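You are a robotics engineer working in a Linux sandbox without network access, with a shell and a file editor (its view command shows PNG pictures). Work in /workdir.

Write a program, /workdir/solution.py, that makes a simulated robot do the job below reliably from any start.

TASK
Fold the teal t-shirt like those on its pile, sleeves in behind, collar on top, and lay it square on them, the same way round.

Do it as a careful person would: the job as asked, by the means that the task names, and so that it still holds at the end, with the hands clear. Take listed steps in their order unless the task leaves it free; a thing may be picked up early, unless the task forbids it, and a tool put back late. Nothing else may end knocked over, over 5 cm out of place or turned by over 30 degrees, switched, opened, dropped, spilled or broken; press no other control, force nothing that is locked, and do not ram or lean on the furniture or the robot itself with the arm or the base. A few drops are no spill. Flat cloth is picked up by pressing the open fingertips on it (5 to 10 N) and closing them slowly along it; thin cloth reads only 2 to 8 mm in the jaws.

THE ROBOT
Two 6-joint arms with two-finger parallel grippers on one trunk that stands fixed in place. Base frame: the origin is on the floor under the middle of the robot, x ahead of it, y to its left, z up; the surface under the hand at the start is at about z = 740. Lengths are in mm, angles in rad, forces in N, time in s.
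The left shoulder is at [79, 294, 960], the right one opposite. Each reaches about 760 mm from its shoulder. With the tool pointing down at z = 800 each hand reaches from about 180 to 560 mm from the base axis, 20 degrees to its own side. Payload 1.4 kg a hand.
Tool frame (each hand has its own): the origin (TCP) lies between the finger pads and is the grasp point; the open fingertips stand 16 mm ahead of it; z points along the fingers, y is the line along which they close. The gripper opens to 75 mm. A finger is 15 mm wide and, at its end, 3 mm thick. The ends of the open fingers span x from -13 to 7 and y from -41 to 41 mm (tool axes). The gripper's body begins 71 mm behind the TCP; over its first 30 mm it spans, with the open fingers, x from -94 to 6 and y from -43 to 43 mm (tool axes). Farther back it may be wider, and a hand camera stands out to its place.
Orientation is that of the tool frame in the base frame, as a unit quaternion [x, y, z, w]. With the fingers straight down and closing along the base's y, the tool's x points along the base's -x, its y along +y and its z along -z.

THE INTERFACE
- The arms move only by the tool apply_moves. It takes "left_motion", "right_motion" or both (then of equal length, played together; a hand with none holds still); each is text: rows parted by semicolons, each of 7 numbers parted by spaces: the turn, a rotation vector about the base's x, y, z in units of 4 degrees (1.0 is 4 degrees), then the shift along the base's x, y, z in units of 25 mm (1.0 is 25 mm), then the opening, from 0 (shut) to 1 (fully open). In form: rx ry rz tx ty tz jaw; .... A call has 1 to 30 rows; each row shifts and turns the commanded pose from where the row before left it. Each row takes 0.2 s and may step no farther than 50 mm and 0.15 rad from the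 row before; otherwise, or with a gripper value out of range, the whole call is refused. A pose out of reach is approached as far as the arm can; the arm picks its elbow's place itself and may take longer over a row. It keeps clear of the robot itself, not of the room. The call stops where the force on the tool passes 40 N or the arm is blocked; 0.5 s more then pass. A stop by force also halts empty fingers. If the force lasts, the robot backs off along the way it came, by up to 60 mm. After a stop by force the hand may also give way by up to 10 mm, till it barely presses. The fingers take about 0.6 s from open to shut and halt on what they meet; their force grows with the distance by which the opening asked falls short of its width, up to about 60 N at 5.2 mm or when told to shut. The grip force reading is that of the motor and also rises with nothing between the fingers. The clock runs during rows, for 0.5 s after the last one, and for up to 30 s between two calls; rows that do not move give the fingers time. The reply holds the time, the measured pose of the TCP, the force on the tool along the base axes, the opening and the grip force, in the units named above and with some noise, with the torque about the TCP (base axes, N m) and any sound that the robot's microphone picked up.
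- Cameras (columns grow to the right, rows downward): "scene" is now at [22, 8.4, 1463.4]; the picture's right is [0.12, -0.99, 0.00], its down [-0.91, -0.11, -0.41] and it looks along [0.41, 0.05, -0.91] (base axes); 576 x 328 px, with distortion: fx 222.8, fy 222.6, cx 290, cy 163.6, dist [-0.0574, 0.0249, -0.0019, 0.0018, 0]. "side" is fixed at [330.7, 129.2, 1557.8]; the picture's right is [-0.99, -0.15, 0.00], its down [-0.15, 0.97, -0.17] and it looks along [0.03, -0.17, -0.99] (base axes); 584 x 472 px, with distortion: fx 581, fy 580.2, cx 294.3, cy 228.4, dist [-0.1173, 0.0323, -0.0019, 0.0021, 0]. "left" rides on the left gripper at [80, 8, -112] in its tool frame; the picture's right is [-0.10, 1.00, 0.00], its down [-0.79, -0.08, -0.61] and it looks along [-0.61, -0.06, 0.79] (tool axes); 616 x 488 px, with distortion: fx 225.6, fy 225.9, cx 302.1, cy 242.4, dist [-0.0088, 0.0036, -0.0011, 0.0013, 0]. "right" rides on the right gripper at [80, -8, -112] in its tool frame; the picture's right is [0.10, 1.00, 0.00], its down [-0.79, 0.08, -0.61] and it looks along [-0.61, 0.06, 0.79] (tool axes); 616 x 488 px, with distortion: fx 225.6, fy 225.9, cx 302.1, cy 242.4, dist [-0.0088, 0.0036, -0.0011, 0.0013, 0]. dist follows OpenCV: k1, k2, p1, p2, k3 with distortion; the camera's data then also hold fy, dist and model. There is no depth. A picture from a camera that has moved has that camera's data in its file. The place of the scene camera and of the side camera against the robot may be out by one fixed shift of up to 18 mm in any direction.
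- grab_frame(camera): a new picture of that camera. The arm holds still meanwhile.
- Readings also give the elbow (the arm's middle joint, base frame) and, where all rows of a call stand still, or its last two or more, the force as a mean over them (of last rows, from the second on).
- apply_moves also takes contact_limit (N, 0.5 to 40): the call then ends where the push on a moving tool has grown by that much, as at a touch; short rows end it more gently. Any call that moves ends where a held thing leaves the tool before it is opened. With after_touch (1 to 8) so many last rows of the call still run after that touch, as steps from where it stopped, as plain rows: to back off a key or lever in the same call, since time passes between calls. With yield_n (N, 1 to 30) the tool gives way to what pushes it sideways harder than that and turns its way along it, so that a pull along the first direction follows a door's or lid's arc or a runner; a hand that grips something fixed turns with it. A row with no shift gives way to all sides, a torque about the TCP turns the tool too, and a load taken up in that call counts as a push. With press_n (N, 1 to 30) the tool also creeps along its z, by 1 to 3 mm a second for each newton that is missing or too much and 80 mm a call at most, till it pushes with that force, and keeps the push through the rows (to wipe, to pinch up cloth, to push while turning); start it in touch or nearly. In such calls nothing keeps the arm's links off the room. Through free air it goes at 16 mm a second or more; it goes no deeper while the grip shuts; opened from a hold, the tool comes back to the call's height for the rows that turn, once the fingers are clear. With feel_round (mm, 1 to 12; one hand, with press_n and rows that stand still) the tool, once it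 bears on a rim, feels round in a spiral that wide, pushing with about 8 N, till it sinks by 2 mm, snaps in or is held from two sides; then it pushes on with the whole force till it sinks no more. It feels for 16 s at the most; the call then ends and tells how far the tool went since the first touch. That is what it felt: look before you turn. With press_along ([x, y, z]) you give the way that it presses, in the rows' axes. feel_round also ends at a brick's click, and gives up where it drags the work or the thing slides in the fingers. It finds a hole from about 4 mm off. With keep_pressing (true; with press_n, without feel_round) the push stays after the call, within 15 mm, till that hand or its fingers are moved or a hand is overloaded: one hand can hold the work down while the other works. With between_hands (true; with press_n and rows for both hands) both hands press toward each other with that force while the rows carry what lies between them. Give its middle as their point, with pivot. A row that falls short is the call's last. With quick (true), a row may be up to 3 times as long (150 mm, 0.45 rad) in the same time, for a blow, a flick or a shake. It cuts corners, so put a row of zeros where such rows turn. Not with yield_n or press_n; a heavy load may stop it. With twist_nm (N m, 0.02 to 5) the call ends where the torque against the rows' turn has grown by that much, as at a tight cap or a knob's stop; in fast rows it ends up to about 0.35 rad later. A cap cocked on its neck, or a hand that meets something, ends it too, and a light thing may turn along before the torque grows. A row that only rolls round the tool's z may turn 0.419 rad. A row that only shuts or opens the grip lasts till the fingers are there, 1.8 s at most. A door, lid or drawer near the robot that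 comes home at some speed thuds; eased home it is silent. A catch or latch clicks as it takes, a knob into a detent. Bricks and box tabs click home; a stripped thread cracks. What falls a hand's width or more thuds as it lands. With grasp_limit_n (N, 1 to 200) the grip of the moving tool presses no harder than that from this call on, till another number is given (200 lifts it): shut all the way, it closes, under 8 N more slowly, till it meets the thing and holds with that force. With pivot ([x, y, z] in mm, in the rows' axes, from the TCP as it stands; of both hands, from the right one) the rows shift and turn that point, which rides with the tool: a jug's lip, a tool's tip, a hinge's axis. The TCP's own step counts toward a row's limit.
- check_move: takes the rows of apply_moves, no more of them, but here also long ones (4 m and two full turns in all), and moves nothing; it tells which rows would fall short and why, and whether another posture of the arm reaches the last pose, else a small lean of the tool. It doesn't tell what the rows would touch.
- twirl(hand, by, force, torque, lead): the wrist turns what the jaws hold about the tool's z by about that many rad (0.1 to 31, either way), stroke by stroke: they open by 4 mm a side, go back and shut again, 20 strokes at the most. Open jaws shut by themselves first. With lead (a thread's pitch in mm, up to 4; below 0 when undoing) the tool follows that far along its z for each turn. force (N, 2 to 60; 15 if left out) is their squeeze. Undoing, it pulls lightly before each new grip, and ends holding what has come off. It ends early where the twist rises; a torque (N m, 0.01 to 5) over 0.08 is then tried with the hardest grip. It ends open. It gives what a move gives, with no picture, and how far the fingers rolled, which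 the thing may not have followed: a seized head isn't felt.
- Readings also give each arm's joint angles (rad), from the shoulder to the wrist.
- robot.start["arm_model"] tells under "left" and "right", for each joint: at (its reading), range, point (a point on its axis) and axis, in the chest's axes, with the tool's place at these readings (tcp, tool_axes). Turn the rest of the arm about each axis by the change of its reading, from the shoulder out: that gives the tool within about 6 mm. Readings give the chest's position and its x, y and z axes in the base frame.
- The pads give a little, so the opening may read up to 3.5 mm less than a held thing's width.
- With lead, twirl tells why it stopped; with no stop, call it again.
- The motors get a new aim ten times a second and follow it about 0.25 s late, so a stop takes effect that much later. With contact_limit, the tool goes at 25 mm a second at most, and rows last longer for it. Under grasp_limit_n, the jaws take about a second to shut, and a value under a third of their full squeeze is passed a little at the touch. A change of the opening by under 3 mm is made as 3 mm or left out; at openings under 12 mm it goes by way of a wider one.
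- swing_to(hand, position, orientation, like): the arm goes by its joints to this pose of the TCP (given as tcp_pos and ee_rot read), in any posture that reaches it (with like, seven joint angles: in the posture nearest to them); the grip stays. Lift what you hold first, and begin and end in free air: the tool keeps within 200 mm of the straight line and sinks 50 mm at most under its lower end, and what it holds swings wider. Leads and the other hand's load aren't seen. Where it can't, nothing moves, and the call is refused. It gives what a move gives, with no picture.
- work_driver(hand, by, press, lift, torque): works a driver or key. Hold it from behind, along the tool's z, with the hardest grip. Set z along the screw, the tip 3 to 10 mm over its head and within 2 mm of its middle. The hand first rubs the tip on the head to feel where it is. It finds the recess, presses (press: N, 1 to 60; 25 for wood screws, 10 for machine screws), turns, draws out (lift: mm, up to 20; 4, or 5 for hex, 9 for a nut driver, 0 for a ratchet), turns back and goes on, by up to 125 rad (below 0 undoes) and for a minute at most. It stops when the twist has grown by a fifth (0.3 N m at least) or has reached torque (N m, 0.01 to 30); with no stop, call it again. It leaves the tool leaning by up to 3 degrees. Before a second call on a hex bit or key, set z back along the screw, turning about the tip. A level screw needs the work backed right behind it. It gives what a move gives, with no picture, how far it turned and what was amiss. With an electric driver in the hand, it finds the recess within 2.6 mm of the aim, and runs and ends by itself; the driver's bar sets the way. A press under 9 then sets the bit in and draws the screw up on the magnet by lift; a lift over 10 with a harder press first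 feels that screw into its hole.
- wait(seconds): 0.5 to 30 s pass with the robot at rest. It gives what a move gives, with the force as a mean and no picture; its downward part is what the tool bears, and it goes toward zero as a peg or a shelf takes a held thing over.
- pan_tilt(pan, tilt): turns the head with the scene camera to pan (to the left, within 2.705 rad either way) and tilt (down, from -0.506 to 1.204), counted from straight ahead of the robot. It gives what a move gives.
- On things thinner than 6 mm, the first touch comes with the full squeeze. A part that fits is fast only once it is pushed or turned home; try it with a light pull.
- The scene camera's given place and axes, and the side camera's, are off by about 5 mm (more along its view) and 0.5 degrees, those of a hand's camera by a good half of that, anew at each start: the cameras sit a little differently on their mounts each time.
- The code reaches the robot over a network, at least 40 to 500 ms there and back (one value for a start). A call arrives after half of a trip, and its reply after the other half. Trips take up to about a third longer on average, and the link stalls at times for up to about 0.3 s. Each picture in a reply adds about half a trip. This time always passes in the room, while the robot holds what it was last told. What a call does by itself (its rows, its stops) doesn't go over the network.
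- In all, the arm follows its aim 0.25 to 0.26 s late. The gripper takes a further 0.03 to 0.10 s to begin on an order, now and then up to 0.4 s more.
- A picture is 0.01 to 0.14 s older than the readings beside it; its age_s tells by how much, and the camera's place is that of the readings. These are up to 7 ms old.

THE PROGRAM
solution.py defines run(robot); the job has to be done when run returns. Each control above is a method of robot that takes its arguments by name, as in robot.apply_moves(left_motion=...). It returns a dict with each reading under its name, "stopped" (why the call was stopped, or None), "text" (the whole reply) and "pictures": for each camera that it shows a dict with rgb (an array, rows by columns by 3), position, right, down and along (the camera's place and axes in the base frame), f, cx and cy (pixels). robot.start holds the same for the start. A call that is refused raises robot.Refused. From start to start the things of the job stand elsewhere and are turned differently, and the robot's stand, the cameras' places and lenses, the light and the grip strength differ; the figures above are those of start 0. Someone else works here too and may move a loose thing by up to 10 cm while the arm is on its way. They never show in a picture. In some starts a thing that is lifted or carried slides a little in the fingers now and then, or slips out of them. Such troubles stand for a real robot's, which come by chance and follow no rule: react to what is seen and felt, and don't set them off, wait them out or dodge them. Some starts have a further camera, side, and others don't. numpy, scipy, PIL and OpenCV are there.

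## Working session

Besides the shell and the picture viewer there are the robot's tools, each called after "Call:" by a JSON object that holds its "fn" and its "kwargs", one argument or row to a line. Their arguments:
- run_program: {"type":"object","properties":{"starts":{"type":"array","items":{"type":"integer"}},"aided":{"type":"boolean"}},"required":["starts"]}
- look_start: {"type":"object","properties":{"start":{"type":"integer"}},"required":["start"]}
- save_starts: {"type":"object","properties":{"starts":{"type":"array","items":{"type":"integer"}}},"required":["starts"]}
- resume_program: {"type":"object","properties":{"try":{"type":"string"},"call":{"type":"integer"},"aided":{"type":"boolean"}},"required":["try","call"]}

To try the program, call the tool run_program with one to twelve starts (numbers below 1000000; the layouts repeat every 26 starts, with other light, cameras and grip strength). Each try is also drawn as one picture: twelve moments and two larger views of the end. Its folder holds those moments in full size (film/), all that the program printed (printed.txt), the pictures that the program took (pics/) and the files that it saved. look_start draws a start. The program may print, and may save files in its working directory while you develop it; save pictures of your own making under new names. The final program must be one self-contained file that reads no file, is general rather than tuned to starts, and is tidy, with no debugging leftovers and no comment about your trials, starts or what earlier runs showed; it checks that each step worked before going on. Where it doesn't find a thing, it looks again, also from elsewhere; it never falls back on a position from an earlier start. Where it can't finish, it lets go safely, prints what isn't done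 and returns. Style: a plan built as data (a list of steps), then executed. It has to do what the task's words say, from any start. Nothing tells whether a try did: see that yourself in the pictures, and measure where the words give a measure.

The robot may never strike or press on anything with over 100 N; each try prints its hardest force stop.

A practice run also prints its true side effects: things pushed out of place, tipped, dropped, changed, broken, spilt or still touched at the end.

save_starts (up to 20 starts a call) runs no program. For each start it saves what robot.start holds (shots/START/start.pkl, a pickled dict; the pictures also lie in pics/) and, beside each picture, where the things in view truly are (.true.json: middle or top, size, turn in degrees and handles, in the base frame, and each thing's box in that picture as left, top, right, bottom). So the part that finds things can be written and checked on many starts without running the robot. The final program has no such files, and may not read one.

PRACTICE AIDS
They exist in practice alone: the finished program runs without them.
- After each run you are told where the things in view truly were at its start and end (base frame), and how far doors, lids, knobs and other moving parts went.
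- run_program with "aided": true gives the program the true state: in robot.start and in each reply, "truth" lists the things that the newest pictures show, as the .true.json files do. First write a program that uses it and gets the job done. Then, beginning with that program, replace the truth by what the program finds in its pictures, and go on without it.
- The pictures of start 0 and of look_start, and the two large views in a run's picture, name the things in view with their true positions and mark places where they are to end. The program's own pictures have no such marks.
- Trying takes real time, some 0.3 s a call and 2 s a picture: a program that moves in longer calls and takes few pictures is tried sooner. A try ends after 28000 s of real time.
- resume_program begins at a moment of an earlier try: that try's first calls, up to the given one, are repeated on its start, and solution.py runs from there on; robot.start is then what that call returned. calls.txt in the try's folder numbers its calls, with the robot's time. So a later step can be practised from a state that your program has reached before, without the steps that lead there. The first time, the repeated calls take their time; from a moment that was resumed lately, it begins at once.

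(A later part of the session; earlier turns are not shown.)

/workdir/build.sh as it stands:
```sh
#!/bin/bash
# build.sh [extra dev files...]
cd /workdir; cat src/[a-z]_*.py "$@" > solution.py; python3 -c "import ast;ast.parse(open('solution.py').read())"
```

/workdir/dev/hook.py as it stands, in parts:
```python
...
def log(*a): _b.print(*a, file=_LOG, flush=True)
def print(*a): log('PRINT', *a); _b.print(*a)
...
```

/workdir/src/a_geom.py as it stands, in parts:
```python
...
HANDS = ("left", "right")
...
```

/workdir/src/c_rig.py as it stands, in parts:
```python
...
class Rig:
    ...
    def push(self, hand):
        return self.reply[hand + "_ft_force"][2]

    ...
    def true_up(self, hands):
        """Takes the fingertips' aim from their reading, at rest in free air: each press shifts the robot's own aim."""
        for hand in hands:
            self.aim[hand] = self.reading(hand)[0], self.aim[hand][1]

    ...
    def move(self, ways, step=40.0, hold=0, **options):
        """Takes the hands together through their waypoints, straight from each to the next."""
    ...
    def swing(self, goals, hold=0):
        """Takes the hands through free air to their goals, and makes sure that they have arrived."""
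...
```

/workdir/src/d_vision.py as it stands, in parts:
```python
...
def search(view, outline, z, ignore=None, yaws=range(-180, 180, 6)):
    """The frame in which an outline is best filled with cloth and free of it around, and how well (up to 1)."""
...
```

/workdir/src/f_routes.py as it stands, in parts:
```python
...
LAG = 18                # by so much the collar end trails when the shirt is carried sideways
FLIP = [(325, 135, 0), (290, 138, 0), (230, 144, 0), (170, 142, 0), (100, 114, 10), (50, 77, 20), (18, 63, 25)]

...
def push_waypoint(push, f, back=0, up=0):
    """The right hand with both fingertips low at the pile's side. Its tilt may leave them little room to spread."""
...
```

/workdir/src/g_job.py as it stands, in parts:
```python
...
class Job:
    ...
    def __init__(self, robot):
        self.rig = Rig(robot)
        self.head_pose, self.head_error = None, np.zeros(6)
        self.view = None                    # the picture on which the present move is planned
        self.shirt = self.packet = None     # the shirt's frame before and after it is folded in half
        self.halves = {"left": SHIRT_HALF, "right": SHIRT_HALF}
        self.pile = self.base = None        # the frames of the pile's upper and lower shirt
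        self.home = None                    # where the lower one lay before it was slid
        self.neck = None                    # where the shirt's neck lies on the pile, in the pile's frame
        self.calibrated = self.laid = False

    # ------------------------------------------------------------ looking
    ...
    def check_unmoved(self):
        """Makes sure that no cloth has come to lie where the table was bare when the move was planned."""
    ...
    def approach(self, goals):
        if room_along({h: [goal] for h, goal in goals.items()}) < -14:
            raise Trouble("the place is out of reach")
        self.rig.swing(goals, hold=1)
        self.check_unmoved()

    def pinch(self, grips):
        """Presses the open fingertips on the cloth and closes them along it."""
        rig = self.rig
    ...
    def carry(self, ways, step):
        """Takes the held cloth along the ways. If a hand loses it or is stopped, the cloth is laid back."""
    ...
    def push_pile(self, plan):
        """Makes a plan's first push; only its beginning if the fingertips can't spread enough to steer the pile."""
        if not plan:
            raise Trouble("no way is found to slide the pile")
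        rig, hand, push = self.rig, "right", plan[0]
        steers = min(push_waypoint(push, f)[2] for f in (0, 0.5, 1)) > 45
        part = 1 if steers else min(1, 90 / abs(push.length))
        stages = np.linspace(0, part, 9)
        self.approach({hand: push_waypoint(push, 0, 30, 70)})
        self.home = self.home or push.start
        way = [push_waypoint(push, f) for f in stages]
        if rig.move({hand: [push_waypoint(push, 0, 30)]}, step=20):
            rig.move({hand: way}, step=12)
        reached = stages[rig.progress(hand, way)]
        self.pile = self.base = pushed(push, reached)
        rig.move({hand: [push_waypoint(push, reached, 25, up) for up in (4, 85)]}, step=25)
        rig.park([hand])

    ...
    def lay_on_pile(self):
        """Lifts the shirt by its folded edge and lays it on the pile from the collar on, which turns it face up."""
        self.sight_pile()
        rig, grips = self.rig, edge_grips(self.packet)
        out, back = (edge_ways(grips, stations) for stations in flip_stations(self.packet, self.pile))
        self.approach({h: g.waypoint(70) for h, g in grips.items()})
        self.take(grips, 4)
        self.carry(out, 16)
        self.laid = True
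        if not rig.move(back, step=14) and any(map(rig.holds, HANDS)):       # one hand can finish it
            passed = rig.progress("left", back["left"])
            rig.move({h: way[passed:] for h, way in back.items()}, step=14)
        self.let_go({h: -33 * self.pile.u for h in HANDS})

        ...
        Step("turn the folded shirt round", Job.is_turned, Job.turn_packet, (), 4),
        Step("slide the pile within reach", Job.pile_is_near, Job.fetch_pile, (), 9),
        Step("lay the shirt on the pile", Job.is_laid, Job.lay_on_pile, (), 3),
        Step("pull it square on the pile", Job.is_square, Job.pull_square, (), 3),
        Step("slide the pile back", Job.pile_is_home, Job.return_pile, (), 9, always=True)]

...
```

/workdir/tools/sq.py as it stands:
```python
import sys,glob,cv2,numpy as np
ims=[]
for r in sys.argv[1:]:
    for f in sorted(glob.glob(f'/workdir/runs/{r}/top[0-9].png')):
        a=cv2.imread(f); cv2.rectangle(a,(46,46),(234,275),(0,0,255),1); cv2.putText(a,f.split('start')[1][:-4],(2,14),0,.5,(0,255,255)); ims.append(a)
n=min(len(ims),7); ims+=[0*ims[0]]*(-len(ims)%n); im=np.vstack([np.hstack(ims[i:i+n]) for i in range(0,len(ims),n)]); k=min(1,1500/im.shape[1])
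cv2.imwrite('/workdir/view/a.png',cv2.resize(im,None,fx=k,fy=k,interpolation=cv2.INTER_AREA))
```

```bash
cd /workdir && python3 tools/laye.py 055 | head -15; python3 tools/sq.py '055_*'; awk '/== slide the pile back/,0' runs/055_start174/log.txt | grep -v STATE | grep -vE 'truth \{|head_view|park' | cut -c1-200 | head -60
```

```text
start158 [32.   3.2  4.   6.   4.9 -3.  -2.1]
start163 [22.   1.   1.2  3.4  3.9 -2.  -1.1]
start170 [-10.    0.8  -0.1  -0.    3.   -4.   -4.1]
start174 [-14.    0.    2.1  -0.7   1.4  -3.   -1.1]
start181 [18.   1.   1.5 -0.1  7.2 -2.  -0.2]
start261 [ 5.   2.   0.   3.   4.  -2.  -4.4]
start263 [ 0.   0.7  1.  -1.   6.9 -4.   2.1]
start264 [ 8.   2.   2.8  1.  -0.1 -5.  -1.7]
start265 [-8.  -1.3 -2.  -2.5 -2.4 -2.   1.8]
start266 retake
start268 [16.   0.9  2.9  0.1 -0.7 -5.   2. ]
start269 [ 7.  -1.   3.  -1.7  2.3 -2.   0.4]
11 cols: neck, du open, du shut, du beyond, du end, dz end, dw
mean [ 6.91  0.85  1.5   0.68  2.75 -3.09 -0.76] std [13.69  1.24  1.65  2.39  2.91  1.16  2.16]
corr [1.   0.61 0.58 0.71 0.36 0.07 0.01]
== slide the pile back
   done? False
   est shirt [269.  -0.] 3; packet [502.  78.] -179; pile [ 457. -168.] 7; base [ 455. -154.] 7; home [ 432. -585.] 12
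[200] swing<approach  t=329 |r25 [457 -24 820] e[-1  1 -6] F[ 1  0 -0] w57.0 g0
[202] push_pile<return_pile  t=331 |r4 [457 -23 747] e[-1  2 -4] F[-2 -1  1] w75.0 g0
[203] push_pile<return_pile  t=333 |r11 [ 484 -103  745] e[ 0 25 -6] F[2 7 6] w75.0 g0 A6 q[0.53, 1.16, 0.0, 0.94, 1.04, 1.6, -0.96] want[0.52, 1.16, 0.93, 1.11, -0.11, -0.98]
[204] push_pile<return_pile  t=335 |r6 [481 -83 828] e[ 1  1 -7] F[ 1  1 -0] w75.0 g0
   done? False
   est shirt [269.  -0.] 3; packet [502.  78.] -179; pile [ 449. -207.] -9; base [ 449. -193.] -9; home [ 432. -585.] 12
[207] swing<approach  t=346 |r22 [465 -65 812] e[-0 -0 -8] F[ 0  1 -0] w75.0 g0
[209] push_pile<return_pile  t=347 |r4 [468 -65 746] e[ 2  0 -5] F[2 2 3] w75.0 g0
[210] push_pile<return_pile  t=350 |r11 [ 462 -152  746] e[18 32 -5] F[ 3 11 12] w74.9 g0 A9 q[0.46, 0.91, 0.0, 1.42, 0.75, 1.6, -1.0] want[0.45, 0.91, 1.43, 0.85, -0.11, -1.04]
[211] push_pile<return_pile  t=352 |r7 [ 453 -125  828] e[ -0   0 -10] F[-1 -1 -0] w75.0 g0
   done? False
   est shirt [269.  -0.] 3; packet [502.  78.] -179; pile [ 444. -255.] -10; base [ 444. -242.] -10; home [ 432. -585.] 12
[214] swing<approach  t=363 |r22 [ 461 -114  817] e[-2  1 -5] F[-2 -1 -0] w75.0 g0
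[216] push_pile<return_pile  t=364 |r4 [ 461 -114  747] e[-2  1 -5] F[ 0 -1  2] w75.0 g0
[217] push_pile<return_pile  t=367 |r11 [ 457 -202  746] e[19 31 -5] F[ 3 11 12] w74.8 g0 A9 q[0.36, 0.83, 0.0, 1.58, 0.66, 1.6, -1.09] want[0.35, 0.83, 1.58, 0.77, -0.12, -1.12]
[218] push_pile<return_pile  t=369 |r7 [ 449 -176  830] e[ 0 -1 -7] F[ 0  0 -0] w75.0 g0
   done? False
   est shirt [269.  -0.] 3; packet [502.  78.] -179; pile [ 438. -306.] -11; base [ 439. -293.] -11; home [ 432. -585.] 12
   truth pile [448.0, -285.0, 771.0] -12.0
[221] swing<approach  t=377 |r10 [ 413 -421  813] e[-1 -2 -9] F[-1  0 -1] w75.0 g0
[223] push_pile<return_pile  t=379 |r4 [ 413 -420  745] e[-1 -1 -7] F[ 0 -1  4] w75.0 g0
[224] push_pile<return_pile  t=382 |r11 [ 432 -356  744] e[ -1 -35  -9] F[ -2 -15  16] w74.9 g0 A9 q[-0.26, 0.7, 0.0, 1.83, 0.56, 1.54, 1.45] want[-0.24, 0.69, 1.84, 0.59, 0.18, 1.5]
[225] push_pile<return_pile  t=384 |r7 [ 420 -381  830] e[-1 -2 -8] F[ 2 -1  0] w75.0 g0
   done? False
   est shirt [269.  -0.] 3; packet [502.  78.] -179; pile [ 443. -275.] -9; base [ 443. -264.] -9; home [ 432. -585.] 12
[228] swing<approach  t=392 |r22 [ 459 -135  812] e[ -0   2 -10] F[-0 -1  0] w75.0 g0
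[230] push_pile<return_pile  t=393 |r4 [ 459 -137  747] e[-0 -0 -5] F[0 0 0] w75.0 g0
[231] push_pile<return_pile  t=396 |r11 [ 453 -226  745] e[17 29 -6] F[ 2 11 12] w74.8 g0 A8 q[0.31, 0.8, 0.0, 1.64, 0.64, 1.6, -1.16] want[0.3, 0.79, 1.65, 0.73, -0.13, -1.2]
[232] push_pile<return_pile  t=398 |r7 [ 445 -198  831] e[-1 -1 -6] F[ 0  1 -1] w75.0 g0
   done? False
   est shirt [269.  -0.] 3; packet [502.  78.] -179; pile [ 438. -328.] -9; base [ 438. -318.] -10; home [ 432. -585.] 12
   truth pile [447.0, -310.0, 771.0] -10.0
   truth pile [456.0, -320.0, 750.0] -10.0
[235] swing<approach  t=408 |r22 [ 453 -191  816] e[-2 -0 -6] F[ 1 -0 -0] w75.0 g0
[237] push_pile<return_pile  t=410 |r4 [ 455 -193  746] e[-0 -2 -6] F[-1 -1  3] w75.0 g0
[238] push_pile<return_pile  t=413 |r11 [ 456 -263  746] e[25 47 -4] F[3 2 4] w74.9 g0 A12 q[0.2, 0.74, 0.0, 1.73, 0.56, 1.54, -1.25] want[0.17, 0.74, 1.75, 0.66, -0.13, -1.32] STOP stopped in row 11 
[239] push_pile<return_pile  t=415 |r6 [ 439 -242  837] e[-4 -2 -1] F[ 0  0 -0] w75.0 g0
   done? False
   est shirt [269.  -0.] 3; packet [502.  78.] -179; pile [ 435. -373.] -10; base [ 435. -361.] -10; home [ 432. -585.] 12
   truth pile [444.0, -352.0, 771.0] -11.0
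   truth pile [453.0, -361.0, 750.0] -11.0
[242] swing<approach  t=426 |r22 [ 450 -235  824] e[-2 -2  1] F[-3 -1  0] w75.0 g0
[244] push_pile<return_pile  t=427 |r4 [ 447 -237  753] e[-5 -3  0] F[-0  1  0] w75.0 g0
[245] push_pile<return_pile  t=430 |r11 [ 421 -351  748] e[-5  1 -4] F[0 0 0] w75.0 g0
[246] push_pile<return_pile  t=432 |r6 [ 423 -328  836] e[-5 -2 -1] F[ 0 -0  0] w75.0 g0
   done? False
   est shirt [269.  -0.] 3; packet [502.  78.] -179; pile [ 422. -464.] -7; base [ 422. -453.] -8; home [ 432. -585.] 12
   truth pile [432.0, -442.0, 771.0] -9.0
   truth pile [441.0, -450.0, 750.0] -9.0
[249] swing<approach  t=440 |r9 [ 402 -585  824] e[-4 -5  2] F[-1  1  0] w75.0 g0
[251] push_pile<return_pile  t=442 |r4 [ 401 -584  753] e[-4 -4  1] F[ 1 -1  0] w75.0 g0
[252] push_pile<return_pile  t=446 |r19 [ 421 -439  750] e[-5 -8 -2] F[ 0 -2  0] w75.0 g0
[253] push_pile<return_pile  t=448 |r6 [ 415 -473  832] e[-5 -2 -5] F[-1  0 -1] w75.0 g0
   done? False
   est shirt [269.  -0.] 3; packet [502.  78.] -179; pile [ 437. -361.] -5; base [ 437. -349.] -6; home [ 432. -585.] 12
   truth pile [447.0, -341.0, 771.0] -7.0
   truth pile [456.0, -347.0, 750.0] -6.0
```

View /workdir/view/a.png

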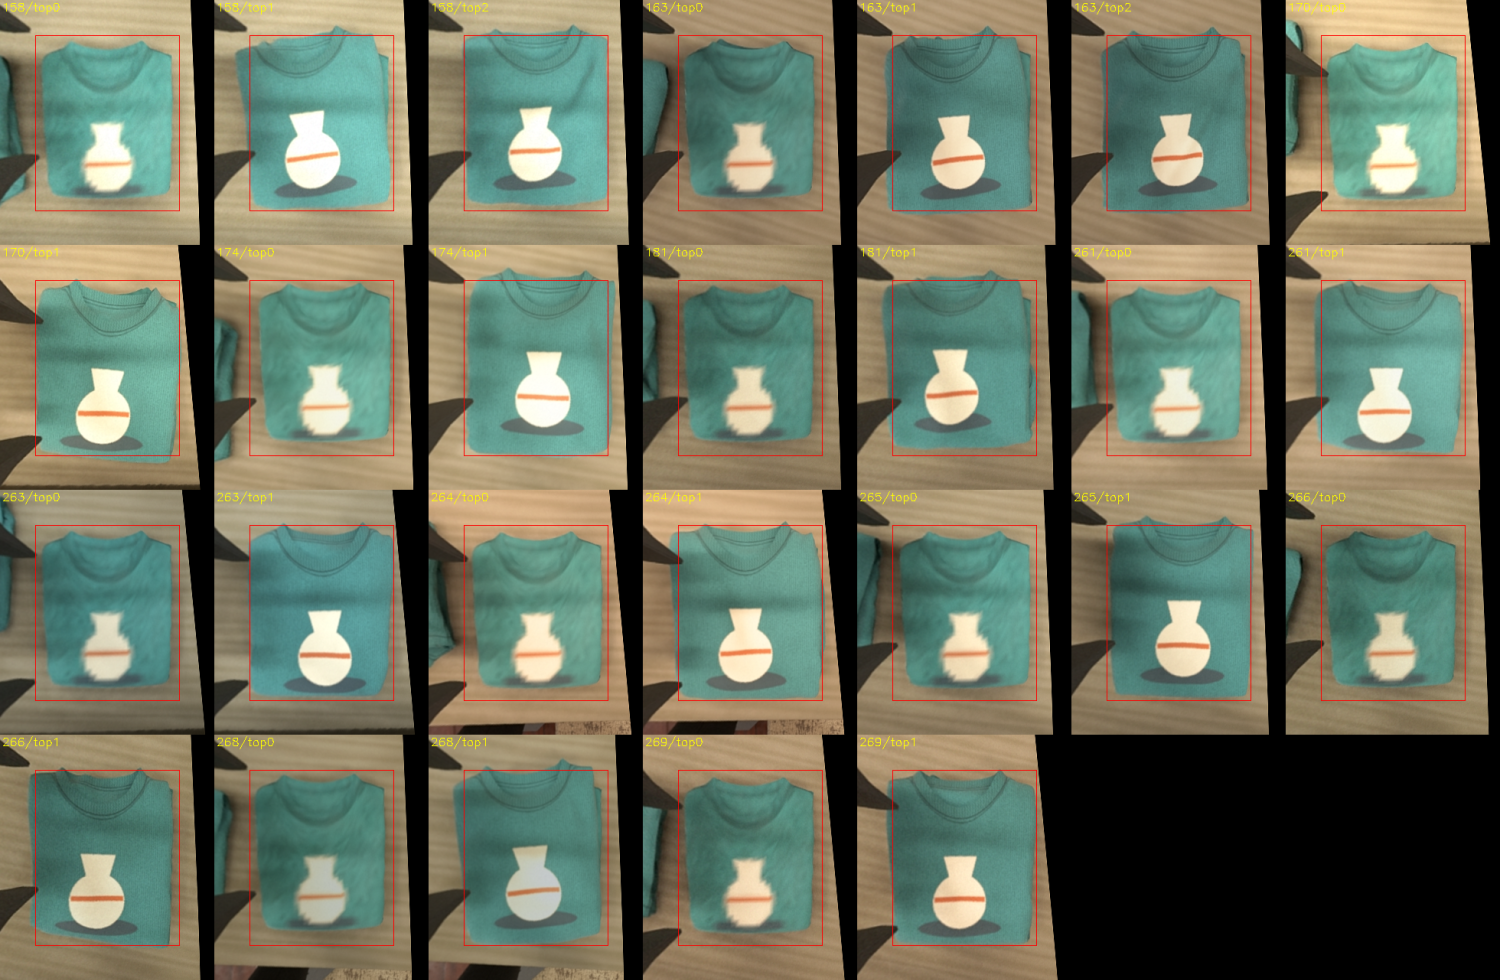

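```bash
cd /workdir && cat > tools/pushes.py <<'E'
import sys,glob,re,numpy as np
R=[]
for r in sys.argv[1:]:
  cnt=[]
  for d in sorted(glob.glob(f'/workdir/runs/{r}_*')):
    L=[l for l in open(d+'/log.txt') if 'push_pile<' in l or 'swing<approach' in l]; n={'fetch':0,'return':0}
    for i,l in enumerate(L[:-2]):
      if 'approach' in l and 'push_pile' in L[i+1] and 'push_pile' in L[i+2]:
        g=lambda l:[np.array(x.split(),float) for x in re.search(r'\|r\d+ \[([^\]]*)\] e\[([^\]]*)\] F\[([^\]]*)\]',l).groups()]
        a,b,c=g(l),g(L[i+1]),g(L[i+2]); n['fetch' if 'fetch' in L[i+1] else 'return']+=1
        R.append([a[1][2],b[1][2],c[1][2],np.hypot(*c[1][:2]),c[2][2],b[2][2]])
    cnt.append('%s:%d/%d'%(d.split('start')[1],n['fetch'],n['return']))
  print(r,*cnt)
R=np.array(R); print('ez approach-start %.1f±%.1f, end-start %.1f±%.1f'%((R[:,0]-R[:,1]).mean(),(R[:,0]-R[:,1]).std(),(R[:,2]-R[:,1]).mean(),(R[:,2]-R[:,1]).std()))
for lo in range(-10,6,2):
  k=(R[:,1]>=lo)&(R[:,1]<lo+2)
  if k.any(): print('ez start',lo,'n',k.sum(),'lag mean %.0f max %.0f'%(R[k,3].mean(),R[k,3].max()),'n>18',(R[k,3]>18).sum(),'Fz mean %.1f max %.0f'%(R[k,4].mean(),R[k,4].max()))
E
python3 tools/pushes.py 050 052 055; cat src/b_arm.py | sed -n 1,78p
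```

```text
050 130:6/4 131:2/3 133:1/1 134:1/1 135:2/2 136:1/1 138:1/1 139:2/2 140:3/2 141:2/3 142:3/1 154:1/1
052 156:6/4 158:1/1 163:3/2 166:3/2 169:4/5 170:1/1 173:1/1 174:2/4 176:5/3 181:2/1 182:8/5 202:6/5
055 158:1/1 163:5/2 170:1/2 174:2/9 181:2/2 261:2/2 263:1/1 264:1/1 265:2/2 266:1/1 268:1/1 269:2/2
ez approach-start -0.7±1.5, end-start -1.5±1.9
ez start -10 n 1 lag mean 1 max 1 n>18 0 Fz mean 0.0 max -0
ez start -8 n 11 lag mean 8 max 35 n>18 1 Fz mean 1.8 max 16
ez start -6 n 34 lag mean 11 max 79 n>18 5 Fz mean 1.8 max 22
ez start -4 n 25 lag mean 5 max 25 n>18 1 Fz mean 0.2 max 6
ez start -2 n 37 lag mean 4 max 11 n>18 0 Fz mean 0.3 max 4
ez start 0 n 49 lag mean 5 max 20 n>18 1 Fz mean 0.7 max 14
ez start 2 n 12 lag mean 5 max 11 n>18 0 Fz mean 1.2 max 6
ez start 4 n 1 lag mean 3 max 3 n>18 0 Fz mean -1.0 max -1

# ---------------------------------------------------------------- the arm

ARM_BASE = {"left": vec(60, 300, 960), "right": vec(60, -300, 960)}
SHOULDER, UPPER_ARM, FOREARM, WRIST, ELBOW_BEND = 20.0, 264.0, 252.3, 74.0, 1.811
WRIST_TO_TIP = vec(43.6, 0, 182.5)      # in tool axes; poses below are those of the fingertips
TCP_TO_TIP, TIP_TO_CAMERA = vec(0, 0, 16), vec(80, 0, -128)
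JOINT_LIMITS = np.array([(-2.5, 2.5), (-1.5, 2.05), (0.25, 3.05), (-1.53, 1.53), (-1.5, 1.5), (-2.06, 2.06)])
PLATE = (vec(-100, -430, 840), vec(162, 430, 895))      # the robot's own mounting plate
# Balls that cover the hand, in tool axes from the fingertips: body, fingers, camera.
HAND_BALLS = np.array([(-44, 0, -141, 36), (-44, 25, -104, 34), (-44, -25, -104, 34), (-25, 0, -61, 28),
                       (85, 0, -136, 22), (35, 0, -156, 12)], float)
FINGERS_DOWN = np.diag([-1.0, 1.0, -1.0])


def hand_pose(yaw, lean=0.0, toward=0.0):
    """Tool axes: fingers down, closing across `yaw`, then pointed by `lean` degrees to the bearing `toward`."""
    return turn(lean * at(heading(toward - 90), 0)) @ turn(yaw * UP) @ FINGERS_DOWN


def forward(hand, q):
    """Fingertip position, tool axes and the places of shoulder, elbow, wrist and hand root."""
    out, across = vec(np.cos(q[0]), np.sin(q[0]), 0), vec(-np.sin(q[0]), np.cos(q[0]), 0)
    rise, pitch = ELBOW_BEND - q[1] - q[2], np.pi - q[1] - q[2] - q[3]
    down, ahead = np.sin(pitch) * out - np.cos(pitch) * UP, np.cos(pitch) * out + np.sin(pitch) * UP
    shoulder = ARM_BASE[hand] + SHOULDER * out
    elbow = shoulder + UPPER_ARM * (np.sin(q[1]) * out + np.cos(q[1]) * UP)
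    wrist = elbow + FOREARM * (np.cos(rise) * out + np.sin(rise) * UP)
    root = wrist + WRIST * down
    z = np.cos(q[4]) * down + np.sin(q[4]) * across
    beside = np.cos(q[4]) * across - np.sin(q[4]) * down
    axes = np.array([np.sin(q[5]) * beside - np.cos(q[5]) * ahead, np.cos(q[5]) * beside + np.sin(q[5]) * ahead, z]).T
    return root + axes @ WRIST_TO_TIP, axes, (shoulder, elbow, wrist, root, root + 50 * ahead)


def inverse(hand, tip, axes):
    """Joint angles for a pose, and by how many mm the arm could stretch farther."""
    root = tip - axes @ WRIST_TO_TIP - ARM_BASE[hand]
    swing = np.arctan2(root[1], root[0])
    out, across = vec(np.cos(swing), np.sin(swing), 0), vec(-np.sin(swing), np.cos(swing), 0)
    pitch = np.arctan2(axes[:, 2] @ out, -axes[2, 2])
    ahead = np.cos(pitch) * out + np.sin(pitch) * UP
    r, z = root @ out - WRIST * np.sin(pitch) - SHOULDER, root[2] + WRIST * np.cos(pitch)
    spare = UPPER_ARM + FOREARM - np.hypot(r, z)
    span = UPPER_ARM + FOREARM - max(spare, 0.01)
    lift = np.arctan2(z, r) + np.arccos(np.clip((UPPER_ARM**2 + span**2 - FOREARM**2) / (2 * UPPER_ARM * span), -1, 1))
    rise = np.arctan2(z - UPPER_ARM * np.sin(lift), r - UPPER_ARM * np.cos(lift))
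    shoulder = np.pi / 2 - lift
    elbow = ELBOW_BEND - rise - shoulder
    return vec(swing, shoulder, elbow, np.pi - pitch - shoulder - elbow,
               np.arcsin(np.clip(axes[:, 2] @ across, -1, 1)),
               np.arctan2(axes[:, 1] @ ahead, -axes[:, 0] @ ahead)), spare


def joint_error(q, model):
    """True minus read joint angles: a zero offset each, and the shoulder's and elbow's sag."""
    elbow_load = np.cos(ELBOW_BEND - q[1] - q[2]) + 0.35 * np.sin(q[1] + q[2] + q[3])
    return np.radians(model[:6] + vec(0, model[6] * (1.4 * np.sin(q[1]) + elbow_load), model[7] * elbow_load, 0, 0, 0))


def balls(hand, q):
    """Rows of x, y, z, radius that cover the arm beyond its shoulder."""
    tip, axes, (shoulder, elbow, wrist, root, motor) = forward(hand, q)
    arm = [(*(shoulder + (elbow - shoulder) * f), 45) for f in (0.5, 0.75)] + [(*elbow, 58)]
    arm += [(*(elbow + (wrist - elbow) * f), 42) for f in (0.25, 0.5, 0.75, 1)] + [(*root, 40), (*motor, 42)]
    return np.vstack([arm, np.c_[tip + HAND_BALLS[:, :3] @ axes.T, HAND_BALLS[:, 3]]])


def slack(hand, tip, axes, floor=TABLE):
    """The room, in mm, that a pose leaves to the arm's limits, the plate and the floor, beyond a safe margin."""
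    q, spare = inverse(hand, tip, axes)
    body = balls(hand, q)
    outside = np.maximum(np.maximum(PLATE[0] - body[:, :3], body[:, :3] - PLATE[1]), 0)
    return min(spare - 16,
               200 * np.min(np.minimum(q - JOINT_LIMITS[:, 0], JOINT_LIMITS[:, 1] - q)) - 24,
               np.min(np.linalg.norm(outside, axis=1) - body[:, 3]) - 18,
               np.min(body[:, 2] - body[:, 3]) - floor - 8)
```

```bash
cd /workdir && python3 - <<'E'
p='src/g_job.py'; s=open(p).read()
def rep(a,b):
    global s
    assert s.count(a)==1,a
    s=s.replace(a,b)
rep('''        self.rig.swing(goals, hold=1)
        self.check_unmoved()

    def pinch''','''        self.rig.swing(goals, hold=1)
        self.rig.true_up(goals)
        self.check_unmoved()

    def pinch''')
rep('''        way = [push_waypoint(push, f) for f in stages]
        if rig.move({hand: [push_waypoint(push, 0, 30)]}, step=20):
            rig.move({hand: way}, step=12)
''','''        way = [push_waypoint(push, f, 0, self.raised) for f in stages]
        if not (rig.move({hand: [push_waypoint(push, 0, 30, self.raised)]}, step=20)
                and rig.move({hand: way}, step=12) and rig.push(hand) < 9):       # a fingertip rubs on the table
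            self.raised = min(self.raised + 3, 6)
''')
rep("for up in (4, 85)]}, step=25)","for up in (4 + self.raised, 85)]}, step=25)")
rep('''        self.calibrated = self.laid = False
''','''        self.raised = 0                     # by so much higher than planned the fingertips push the pile
        self.calibrated = self.laid = False
''')
rep('''        self.carry(out, 16)
''','''        self.carry(out, 16)
        rig.true_up(HANDS)      # an error between the hands would turn the shirt
''')
rep("Job.fetch_pile, (), 9)","Job.fetch_pile, (), 13)")
rep("Job.return_pile, (), 9,","Job.return_pile, (), 13,")
open(p,'w').write(s)
p='src/f_routes.py'; s=open(p).read()
rep("(290, 138, 0), (230, 144, 0), (170, 142, 0), (100, 114, 10), (50, 77, 20), (18, 63, 25)]","(290, 135, 0), (230, 141, 0), (170, 139, 0), (100, 111, 10), (50, 74, 20), (18, 60, 25)]")
open(p,'w').write(s)
E
for d in runs/055_*; do awk '/== lay/,/== pull/' $d/log.txt | grep -E 'carry<|lay_on_pile<carry' | tail -2 | grep -oE ' e\[[^]]*\]' | tr -d '\n'; echo; done; grep -h 'NECK' runs/055_*/log.txt | tr -d '\n' | sed 's/   NECK//g'; echo; grep -h 'stopped\|STOP' runs/05[025]_*/log.txt | cut -c1-60 | head
```

```text
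 e[-4 -3 -5] e[ 2  1 -8] e[ 6 -6  2] e[11  4 -1]
 e[-1 -3 -6] e[ 1  3 -6] e[ 5 -1 -2] e[ 8  3 -4]
 e[-3 -1 -4] e[-3  1 -6] e[ 8 -5  1] e[11  3 -3]
 e[ 0 -2 -6] e[ -1   0 -10] e[ 3 -2 -3] e[ 4  1 -6]
 e[-2 -0 -5] e[-2 -1 -7] e[ 5 -2  1] e[12  1 -1]
 e[-2 -0 -6] e[ 1  1 -6] e[ 6 -2 -0] e[10  3 -2]
 e[-0 -0 -5] e[-1  2 -8] e[ 5 -4 -1] e[12  7 -5]
 e[-1 -0 -5] e[-0 -1 -6] e[ 7 -4  1] e[ 7  1 -4]
 e[ 0 -2 -7] e[-3  3 -7] e[ 7 -4 -0] e[ 4  2 -2]
 e[ 1 -1 -3] e[-1 -2 -8] e[ 5 -4 -0] e[ 4 -0 -4]
 e[-1 -1 -5] e[-1  1 -9] e[ 5 -3  0] e[ 4  2 -5]
 e[-0 -2 -4] e[-2  0 -9] e[ 2 -1 -3] e[ 4  1 -5]
 [-3.  3.] [12. 32.] [16. -1.] [-3.  4.] [ 8. 22.] [7. 6.] [-6.  4.] [ -3. -10.] [ 0. -2.] [ 17. -14.] [-2.  5.] [21. 18.] [-4.  7.] [0. 5.] [-3.  4.] [4. 0.] [-4.  1.] [6. 8.] [-4.  2.] [14. -8.] [-3.  5.] [5. 7.] [-1.  5.] [11. 16.] [-5.  4.] [2. 7.]
[83] carry<lay_over  t=104 |r14 [ 276 -114  759] e[ -4 -68  
[89] carry<lay_over  t=130 |r14 [270 -76 757] e[ -5 -66   2]
[82] carry<lay_over  t=127 |r14 [280 -78 770] e[ -1 -21  16]
[83] carry<lay_over  t=115 |r14 [275 -87 770] e[ -8 -45  16]
[238] push_pile<return_pile  t=413 |r11 [ 456 -263  746] e[2
[73] carry<lay_over  t=85 |r14 [ 283 -165  755] e[  7 -74   
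```

```bash
cd /workdir && sed -i 's/(290, 135, 0), (230, 141, 0), (170, 139, 0), (100, 111, 10), (50, 74, 20), (18, 60, 25)\]/(290, 132, 0), (230, 138, 0), (170, 136, 0), (100, 108, 10), (50, 71, 20), (18, 57, 25)]/' src/f_routes.py && grep -n '^FLIP' src/f_routes.py && ./build.sh dev/hook.py && timeout 300 python3 tools/dry.py 18 0 2>&1 | tail -5 | cut -c1-200
```

```text
17:FLIP = [(325, 135, 0), (290, 132, 0), (230, 138, 0), (170, 136, 0), (100, 108, 10), (50, 71, 20), (18, 57, 25)]
18 |6 157  |1 300  |-7 409  |1 252  |-7 362  |0 46  |0 315  |-5 548 (435 -515 -12 w12)(441 -162 10 w75) |1 54  |4 502  |4 338 (446 -231 -2 w75)(439 -595 0 w75)
 0 |27 346  |1 314  |1 394  |-0 244  |-0 342  |3 47  |0 298  |0 513 (513 -476 -27 w19)(476 -611 -3 w75)(479 -521 0 w12)(478 -431 2 w28)(450 -162 10 w75) |1 54  |4 503  |0 324 (476 -227 34 w75)(528 -35
```

Call:
{"fn": "run_program", "kwargs": {
  "starts": [158,174,260,270,271,272,273,275,276,279,281,282],
  "aided": true
}}

```text
start 158: the program ran to its end; ended at 420 s after 212 calls; force stops 0; side effects: none; picture: runs/056_start158/film.png
truly, at the start (base frame, mm): teal t-shirt middle [517.0, -72.0, 742.0], its own corners (two of the hem, then the upper outer ends) [[370.0, -317.0, 742.0], [238.0, -12.0, 742.0], [522.0, 205.0, 743.0], [722.0, -259.0, 743.0]], the middle of its top edge [703.0, 8.0, 742.0], 100% lying open; folded teal t-shirt middle [441.0, -503.0, 771.0], turned -70.0 degrees; folded teal t-shirt middle [450.0, -494.0, 750.0], turned -72.0 degrees
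truly, at the end (base frame, mm): teal t-shirt middle [434.0, -495.0, 795.0], its own corners (two of the hem, then the upper outer ends) [[507.0, -443.0, 788.0], [501.0, -509.0, 792.0], [475.0, -450.0, 798.0], [493.0, -531.0, 792.0]], the middle of its top edge [550.0, -470.0, 783.0], 29% lying open; folded teal t-shirt middle [445.0, -500.0, 771.0], turned -82.0 degrees; folded teal t-shirt middle [454.0, -492.0, 750.0], turned -82.0 degrees

start 174: the program ran to its end; ended at 392 s after 232 calls; force stops 0; side effects: none; picture: runs/056_start174/film.png
truly, at the start (base frame, mm): teal t-shirt middle [497.0, -110.0, 742.0], its own corners (two of the hem, then the upper outer ends) [[228.0, -205.0, 742.0], [321.0, 114.0, 742.0], [677.0, 101.0, 743.0], [537.0, -384.0, 743.0]], the middle of its top edge [692.0, -166.0, 742.0], 100% lying open
truly, at the end (base frame, mm): teal t-shirt middle [441.0, -594.0, 795.0], its own corners (two of the hem, then the upper outer ends) [[520.0, -529.0, 786.0], [479.0, -645.0, 787.0], [503.0, -558.0, 792.0], [468.0, -639.0, 796.0]], the middle of its top edge [564.0, -594.0, 783.0], 30% lying open; folded teal t-shirt middle [451.0, -591.0, 771.0], turned -93.0 degrees; folded teal t-shirt middle [458.0, -593.0, 750.0], turned -93.0 degrees

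start 260: the program ran to its end; ended at 431 s after 243 calls; force stops 0; side effects: none; picture: runs/056_start260/film.png
truly, at the start (base frame, mm): teal t-shirt middle [473.0, 32.0, 742.0], its own corners (two of the hem, then the upper outer ends) [[245.0, -138.0, 742.0], [239.0, 195.0, 742.0], [583.0, 287.0, 743.0], [592.0, -218.0, 743.0]], the middle of its top edge [676.0, 36.0, 742.0], 100% lying open; folded teal t-shirt middle [546.0, -397.0, 771.0], turned -121.0 degrees; folded teal t-shirt middle [554.0, -395.0, 750.0], turned -124.0 degrees
truly, at the end (base frame, mm): teal t-shirt middle [540.0, -392.0, 795.0], its own corners (two of the hem, then the upper outer ends) [[610.0, -391.0, 790.0], [606.0, -455.0, 790.0], [596.0, -361.0, 805.0], [557.0, -450.0, 796.0]], the middle of its top edge [650.0, -431.0, 783.0], 28% lying open

start 270: the program ran to its end; ended at 368 s after 208 calls; force stops 0; side effects: none; picture: runs/056_start270/film.png
truly, at the start (base frame, mm): teal t-shirt middle [442.0, -105.0, 742.0], its own corners (two of the hem, then the upper outer ends) [[221.0, -286.0, 742.0], [201.0, 46.0, 742.0], [541.0, 153.0, 743.0], [572.0, -350.0, 743.0]], the middle of its top edge [645.0, -93.0, 742.0], 100% lying open
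truly, at the end (base frame, mm): teal t-shirt middle [491.0, -477.0, 794.0], its own corners (two of the hem, then the upper outer ends) [[576.0, -446.0, 787.0], [548.0, -528.0, 792.0], [550.0, -448.0, 806.0], [525.0, -535.0, 793.0]], the middle of its top edge [611.0, -502.0, 783.0], 29% lying open; folded teal t-shirt middle [505.0, -469.0, 771.0], turned -101.0 degrees; folded teal t-shirt middle [511.0, -477.0, 750.0], turned -102.0 degrees

start 271: the program ran to its end; ended at 395 s after 226 calls; force stops 0; side effects: none; picture: runs/056_start271/film.png
truly, at the start (base frame, mm): teal t-shirt middle [472.0, 37.0, 742.0], its own corners (two of the hem, then the upper outer ends) [[229.0, -113.0, 742.0], [253.0, 219.0, 742.0], [604.0, 280.0, 743.0], [569.0, -223.0, 743.0]], the middle of its top edge [674.0, 22.0, 742.0], 100% lying open; folded teal t-shirt middle [324.0, -495.0, 771.0], turned -72.0 degrees; folded teal t-shirt middle [333.0, -484.0, 750.0], turned -74.0 degrees
truly, at the end (base frame, mm): teal t-shirt middle [324.0, -497.0, 795.0], its own corners (two of the hem, then the upper outer ends) [[398.0, -480.0, 790.0], [388.0, -531.0, 792.0], [374.0, -443.0, 807.0], [360.0, -546.0, 803.0]], the middle of its top edge [438.0, -503.0, 783.0], 28% lying open; folded teal t-shirt middle [331.0, -501.0, 771.0], turned -92.0 degrees; folded teal t-shirt middle [341.0, -501.0, 750.0], turned -91.0 degrees

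start 272: the program ran to its end; ended at 372 s after 218 calls; force stops 0; side effects: none; picture: runs/056_start272/film.png
truly, at the start (base frame, mm): teal t-shirt middle [452.0, -47.0, 742.0], its own corners (two of the hem, then the upper outer ends) [[229.0, -225.0, 742.0], [212.0, 108.0, 742.0], [554.0, 211.0, 743.0], [580.0, -293.0, 743.0]], the middle of its top edge [655.0, -36.0, 742.0], 100% lying open; folded teal t-shirt middle [463.0, -567.0, 771.0], turned -108.0 degrees; folded teal t-shirt middle [473.0, -566.0, 750.0], turned -111.0 degrees
truly, at the end (base frame, mm): teal t-shirt middle [451.0, -564.0, 794.0], its own corners (two of the hem, then the upper outer ends) [[528.0, -537.0, 788.0], [503.0, -615.0, 796.0], [501.0, -533.0, 795.0], [493.0, -615.0, 798.0]], the middle of its top edge [569.0, -589.0, 783.0], 29% lying open; folded teal t-shirt middle [458.0, -567.0, 771.0], turned -100.0 degrees; folded teal t-shirt middle [466.0, -575.0, 750.0], turned -102.0 degrees

start 273: the program ran to its end; ended at 439 s after 240 calls; force stops 0; side effects: none; picture: runs/056_start273/film.png
truly, at the start (base frame, mm): teal t-shirt middle [536.0, -44.0, 742.0], its own corners (two of the hem, then the upper outer ends) [[347.0, -257.0, 742.0], [273.0, 67.0, 742.0], [592.0, 228.0, 743.0], [704.0, -264.0, 743.0]], the middle of its top edge [734.0, 1.0, 742.0], 100% lying open; folded teal t-shirt middle [518.0, -539.0, 771.0], turned -85.0 degrees; folded teal t-shirt middle [530.0, -531.0, 750.0], turned -87.0 degrees
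truly, at the end (base frame, mm): teal t-shirt middle [498.0, -552.0, 796.0], its own corners (two of the hem, then the upper outer ends) [[583.0, -529.0, 794.0], [552.0, -570.0, 788.0], [547.0, -512.0, 803.0], [540.0, -603.0, 798.0]], the middle of its top edge [613.0, -549.0, 783.0], 27% lying open; folded teal t-shirt middle [501.0, -540.0, 771.0], turned -86.0 degrees; folded teal t-shirt middle [513.0, -536.0, 750.0], turned -86.0 degrees

start 275: the program ran to its end; ended at 317 s after 193 calls; force stops 0; side effects: none; picture: runs/056_start275/film.png
truly, at the start (base frame, mm): teal t-shirt middle [437.0, 110.0, 742.0], its own corners (two of the hem, then the upper outer ends) [[255.0, -110.0, 742.0], [171.0, 212.0, 742.0], [484.0, 383.0, 743.0], [612.0, -105.0, 743.0]], the middle of its top edge [633.0, 161.0, 742.0], 100% lying open; folded teal t-shirt middle [427.0, -408.0, 771.0], turned -103.0 degrees; folded teal t-shirt middle [437.0, -409.0, 750.0], turned -106.0 degrees
truly, at the end (base frame, mm): teal t-shirt middle [422.0, -408.0, 793.0], its own corners (two of the hem, then the upper outer ends) [[525.0, -390.0, 786.0], [460.0, -482.0, 796.0], [483.0, -375.0, 801.0], [452.0, -466.0, 791.0]], the middle of its top edge [538.0, -458.0, 781.0], 31% lying open; folded teal t-shirt middle [430.0, -414.0, 771.0], turned -112.0 degrees; folded teal t-shirt middle [436.0, -415.0, 750.0], turned -113.0 degrees

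start 276: the program ran to its end; ended at 330 s after 199 calls; force stops 0; side effects: none; picture: runs/056_start276/film.png
truly, at the start (base frame, mm): teal t-shirt middle [532.0, -125.0, 742.0], its own corners (two of the hem, then the upper outer ends) [[338.0, -334.0, 742.0], [272.0, -8.0, 742.0], [594.0, 145.0, 743.0], [695.0, -349.0, 743.0]], the middle of its top edge [731.0, -84.0, 742.0], 100% lying open; folded teal t-shirt middle [391.0, -522.0, 771.0], turned -90.0 degrees; folded teal t-shirt middle [401.0, -519.0, 750.0], turned -92.0 degrees
truly, at the end (base frame, mm): teal t-shirt middle [388.0, -520.0, 795.0], its own corners (two of the hem, then the upper outer ends) [[477.0, -491.0, 788.0], [434.0, -570.0, 788.0], [448.0, -486.0, 799.0], [423.0, -573.0, 801.0]], the middle of its top edge [507.0, -527.0, 783.0], 29% lying open; folded teal t-shirt middle [402.0, -520.0, 771.0], turned -96.0 degrees; folded teal t-shirt middle [409.0, -526.0, 750.0], turned -97.0 degrees

start 279: the program ran to its end; ended at 403 s after 197 calls; force stops 0; side effects: none; picture: runs/056_start279/film.png
truly, at the start (base frame, mm): teal t-shirt middle [482.0, 102.0, 742.0], its own corners (two of the hem, then the upper outer ends) [[334.0, -143.0, 742.0], [203.0, 163.0, 742.0], [488.0, 379.0, 743.0], [687.0, -85.0, 743.0]], the middle of its top edge [668.0, 181.0, 742.0], 100% lying open; folded teal t-shirt middle [403.0, -380.0, 771.0], turned -74.0 degrees; folded teal t-shirt middle [413.0, -368.0, 750.0], turned -77.0 degrees
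truly, at the end (base frame, mm): teal t-shirt middle [388.0, -385.0, 792.0], its own corners (two of the hem, then the upper outer ends) [[471.0, -313.0, 790.0], [474.0, -431.0, 795.0], [410.0, -332.0, 800.0], [438.0, -429.0, 789.0]], the middle of its top edge [506.0, -371.0, 783.0], 31% lying open; folded teal t-shirt middle [412.0, -382.0, 771.0], turned -82.0 degrees; folded teal t-shirt middle [420.0, -374.0, 750.0], turned -82.0 degrees

start 281: the program ran to its end; ended at 402 s after 209 calls; force stops 0; side effects: none; picture: runs/056_start281/film.png
truly, at the start (base frame, mm): teal t-shirt middle [506.0, 104.0, 742.0], its own corners (two of the hem, then the upper outer ends) [[248.0, -17.0, 742.0], [309.0, 310.0, 742.0], [665.0, 331.0, 743.0], [572.0, -165.0, 743.0]], the middle of its top edge [705.0, 67.0, 742.0], 100% lying open; folded teal t-shirt middle [397.0, -353.0, 771.0], turned -111.0 degrees; folded teal t-shirt middle [406.0, -350.0, 750.0], turned -113.0 degrees
truly, at the end (base frame, mm): teal t-shirt middle [390.0, -339.0, 797.0], its own corners (two of the hem, then the upper outer ends) [[469.0, -357.0, 791.0], [431.0, -403.0, 791.0], [449.0, -306.0, 805.0], [409.0, -393.0, 799.0]], the middle of its top edge [486.0, -394.0, 783.0], 27% lying open; folded teal t-shirt middle [403.0, -350.0, 771.0], turned -116.0 degrees; folded teal t-shirt middle [409.0, -350.0, 750.0], turned -117.0 degrees

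start 282: the program ran to its end; ended at 314 s after 192 calls; force stops 0; side effects: none; picture: runs/056_start282/film.png
truly, at the start (base frame, mm): teal t-shirt middle [450.0, 110.0, 742.0], its own corners (two of the hem, then the upper outer ends) [[271.0, -112.0, 742.0], [182.0, 209.0, 742.0], [493.0, 384.0, 743.0], [628.0, -103.0, 743.0]], the middle of its top edge [645.0, 164.0, 742.0], 100% lying open; folded teal t-shirt middle [460.0, -399.0, 771.0], turned -85.0 degrees; folded teal t-shirt middle [472.0, -392.0, 750.0], turned -87.0 degrees
truly, at the end (base frame, mm): teal t-shirt middle [450.0, -398.0, 794.0], its own corners (two of the hem, then the upper outer ends) [[528.0, -349.0, 789.0], [536.0, -435.0, 786.0], [478.0, -343.0, 805.0], [500.0, -444.0, 797.0]], the middle of its top edge [567.0, -394.0, 783.0], 28% lying open; folded teal t-shirt middle [470.0, -406.0, 771.0], turned -90.0 degrees; folded teal t-shirt middle [478.0, -406.0, 750.0], turned -91.0 degrees
```

```bash
cd /workdir && python3 tools/laye.py 056 | head -15; python3 tools/pushes.py 056; grep -h 'NECK' runs/056_*/log.txt | tr -d '\n' | sed 's/   NECK//g'; echo; cat tools/sq.py | head -20; python3 - <<'E'
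import cv2,numpy as np,glob
ims=[]
for d in sorted(glob.glob('runs/056_*')):
    im=cv2.imread(d+'/toplast.png'); cv2.rectangle(im,(50,55),(230,275),(0,0,255),1); cv2.putText(im,d[-3:],(4,16),0,0.5,(255,255,255),1); ims.append(im[15:305,20:262])
cv2.imwrite('view/a.png',np.vstack([np.hstack(ims[:6]),np.hstack(ims[6:])]))
E
```

```text
start158 [14.   4.9  5.1  4.  -3.  -1.   3.6]
start174 [-22.   -1.    1.    1.   -2.    0.    2.3]
start260 [ 8.  -0.   0.8  0.  -5.1 -1.  -3.5]
start270 [-13.   -1.1   1.7   0.3  -0.7  -3.   -2.9]
start271 [-6.   1.9  1.3  2.  -4.  -2.   0.4]
start272 [-23.   -0.1   1.3   0.7   7.   -2.   -3.9]
start273 [-15.    1.    1.1   1.3  -0.4  -2.   -4.4]
start275 [-4.   0.   0.4 -0.8 -2.1 -3.  -3.1]
start276 [ 0.   1.   2.3  0.1  1.3 -2.  -1.1]
start279 [-6.  -0.2  0.2  1.  -2.1 -6.  -3.6]
start281 [-4.  -0.3  1.7 -0.4 -0.2 -3.  -4.3]
start282 [10.  -1.  -1.9 -1.8  0.1  2.  -0.3]
12 cols: neck, du open, du shut, du beyond, du end, dz end, dw
mean [-5.08  0.43  1.25  0.6  -0.94 -1.92 -1.73] std [11.41  1.6   1.52  1.41  2.95  1.85  2.58]
corr [ 1.    0.45  0.13  0.   -0.48  0.27  0.3 ]
056 158:1/1 174:2/2 260:5/4 270:3/2 271:2/2 272:3/1 273:4/5 275:1/1 276:1/1 279:1/1 281:1/1 282:1/1
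ez approach-start -0.4±2.2, end-start -1.3±2.0
ez start -4 n 1 lag mean 3 max 3 n>18 0 Fz mean -1.0 max -1
ez start -2 n 3 lag mean 3 max 4 n>18 0 Fz mean 0.0 max 0
ez start 0 n 39 lag mean 4 max 16 n>18 0 Fz mean 0.5 max 9
ez start 2 n 4 lag mean 4 max 4 n>18 0 Fz mean 0.2 max 2
 [-3.  3.] [14. 14.] [1. 2.] [ 15. -22.] [17. -2.] [-5.  7.] [14.  8.] [-2.  1.] [ 15. -13.] [-2.  6.] [13. -6.] [-4.  0.] [ 15. -23.] [17. -3.] [0. 3.] [ 22. -15.] [0. 2.] [19. -4.] [-5.  2.] [12.  0.] [-5.  0.] [-1. -6.] [-3.  6.] [ 3. -4.] [-5.  4.] [ 2. 10.]
import sys,glob,cv2,numpy as np
ims=[]
for r in sys.argv[1:]:
    for f in sorted(glob.glob(f'/workdir/runs/{r}/top[0-9].png')):
        a=cv2.imread(f); cv2.rectangle(a,(46,46),(234,275),(0,0,255),1); cv2.putText(a,f.split('start')[1][:-4],(2,14),0,.5,(0,255,255)); ims.append(a)
n=min(len(ims),7); ims+=[0*ims[0]]*(-len(ims)%n); im=np.vstack([np.hstack(ims[i:i+n]) for i in range(0,len(ims),n)]); k=min(1,1500/im.shape[1])
cv2.imwrite('/workdir/view/a.png',cv2.resize(im,None,fx=k,fy=k,interpolation=cv2.INTER_AREA))
```

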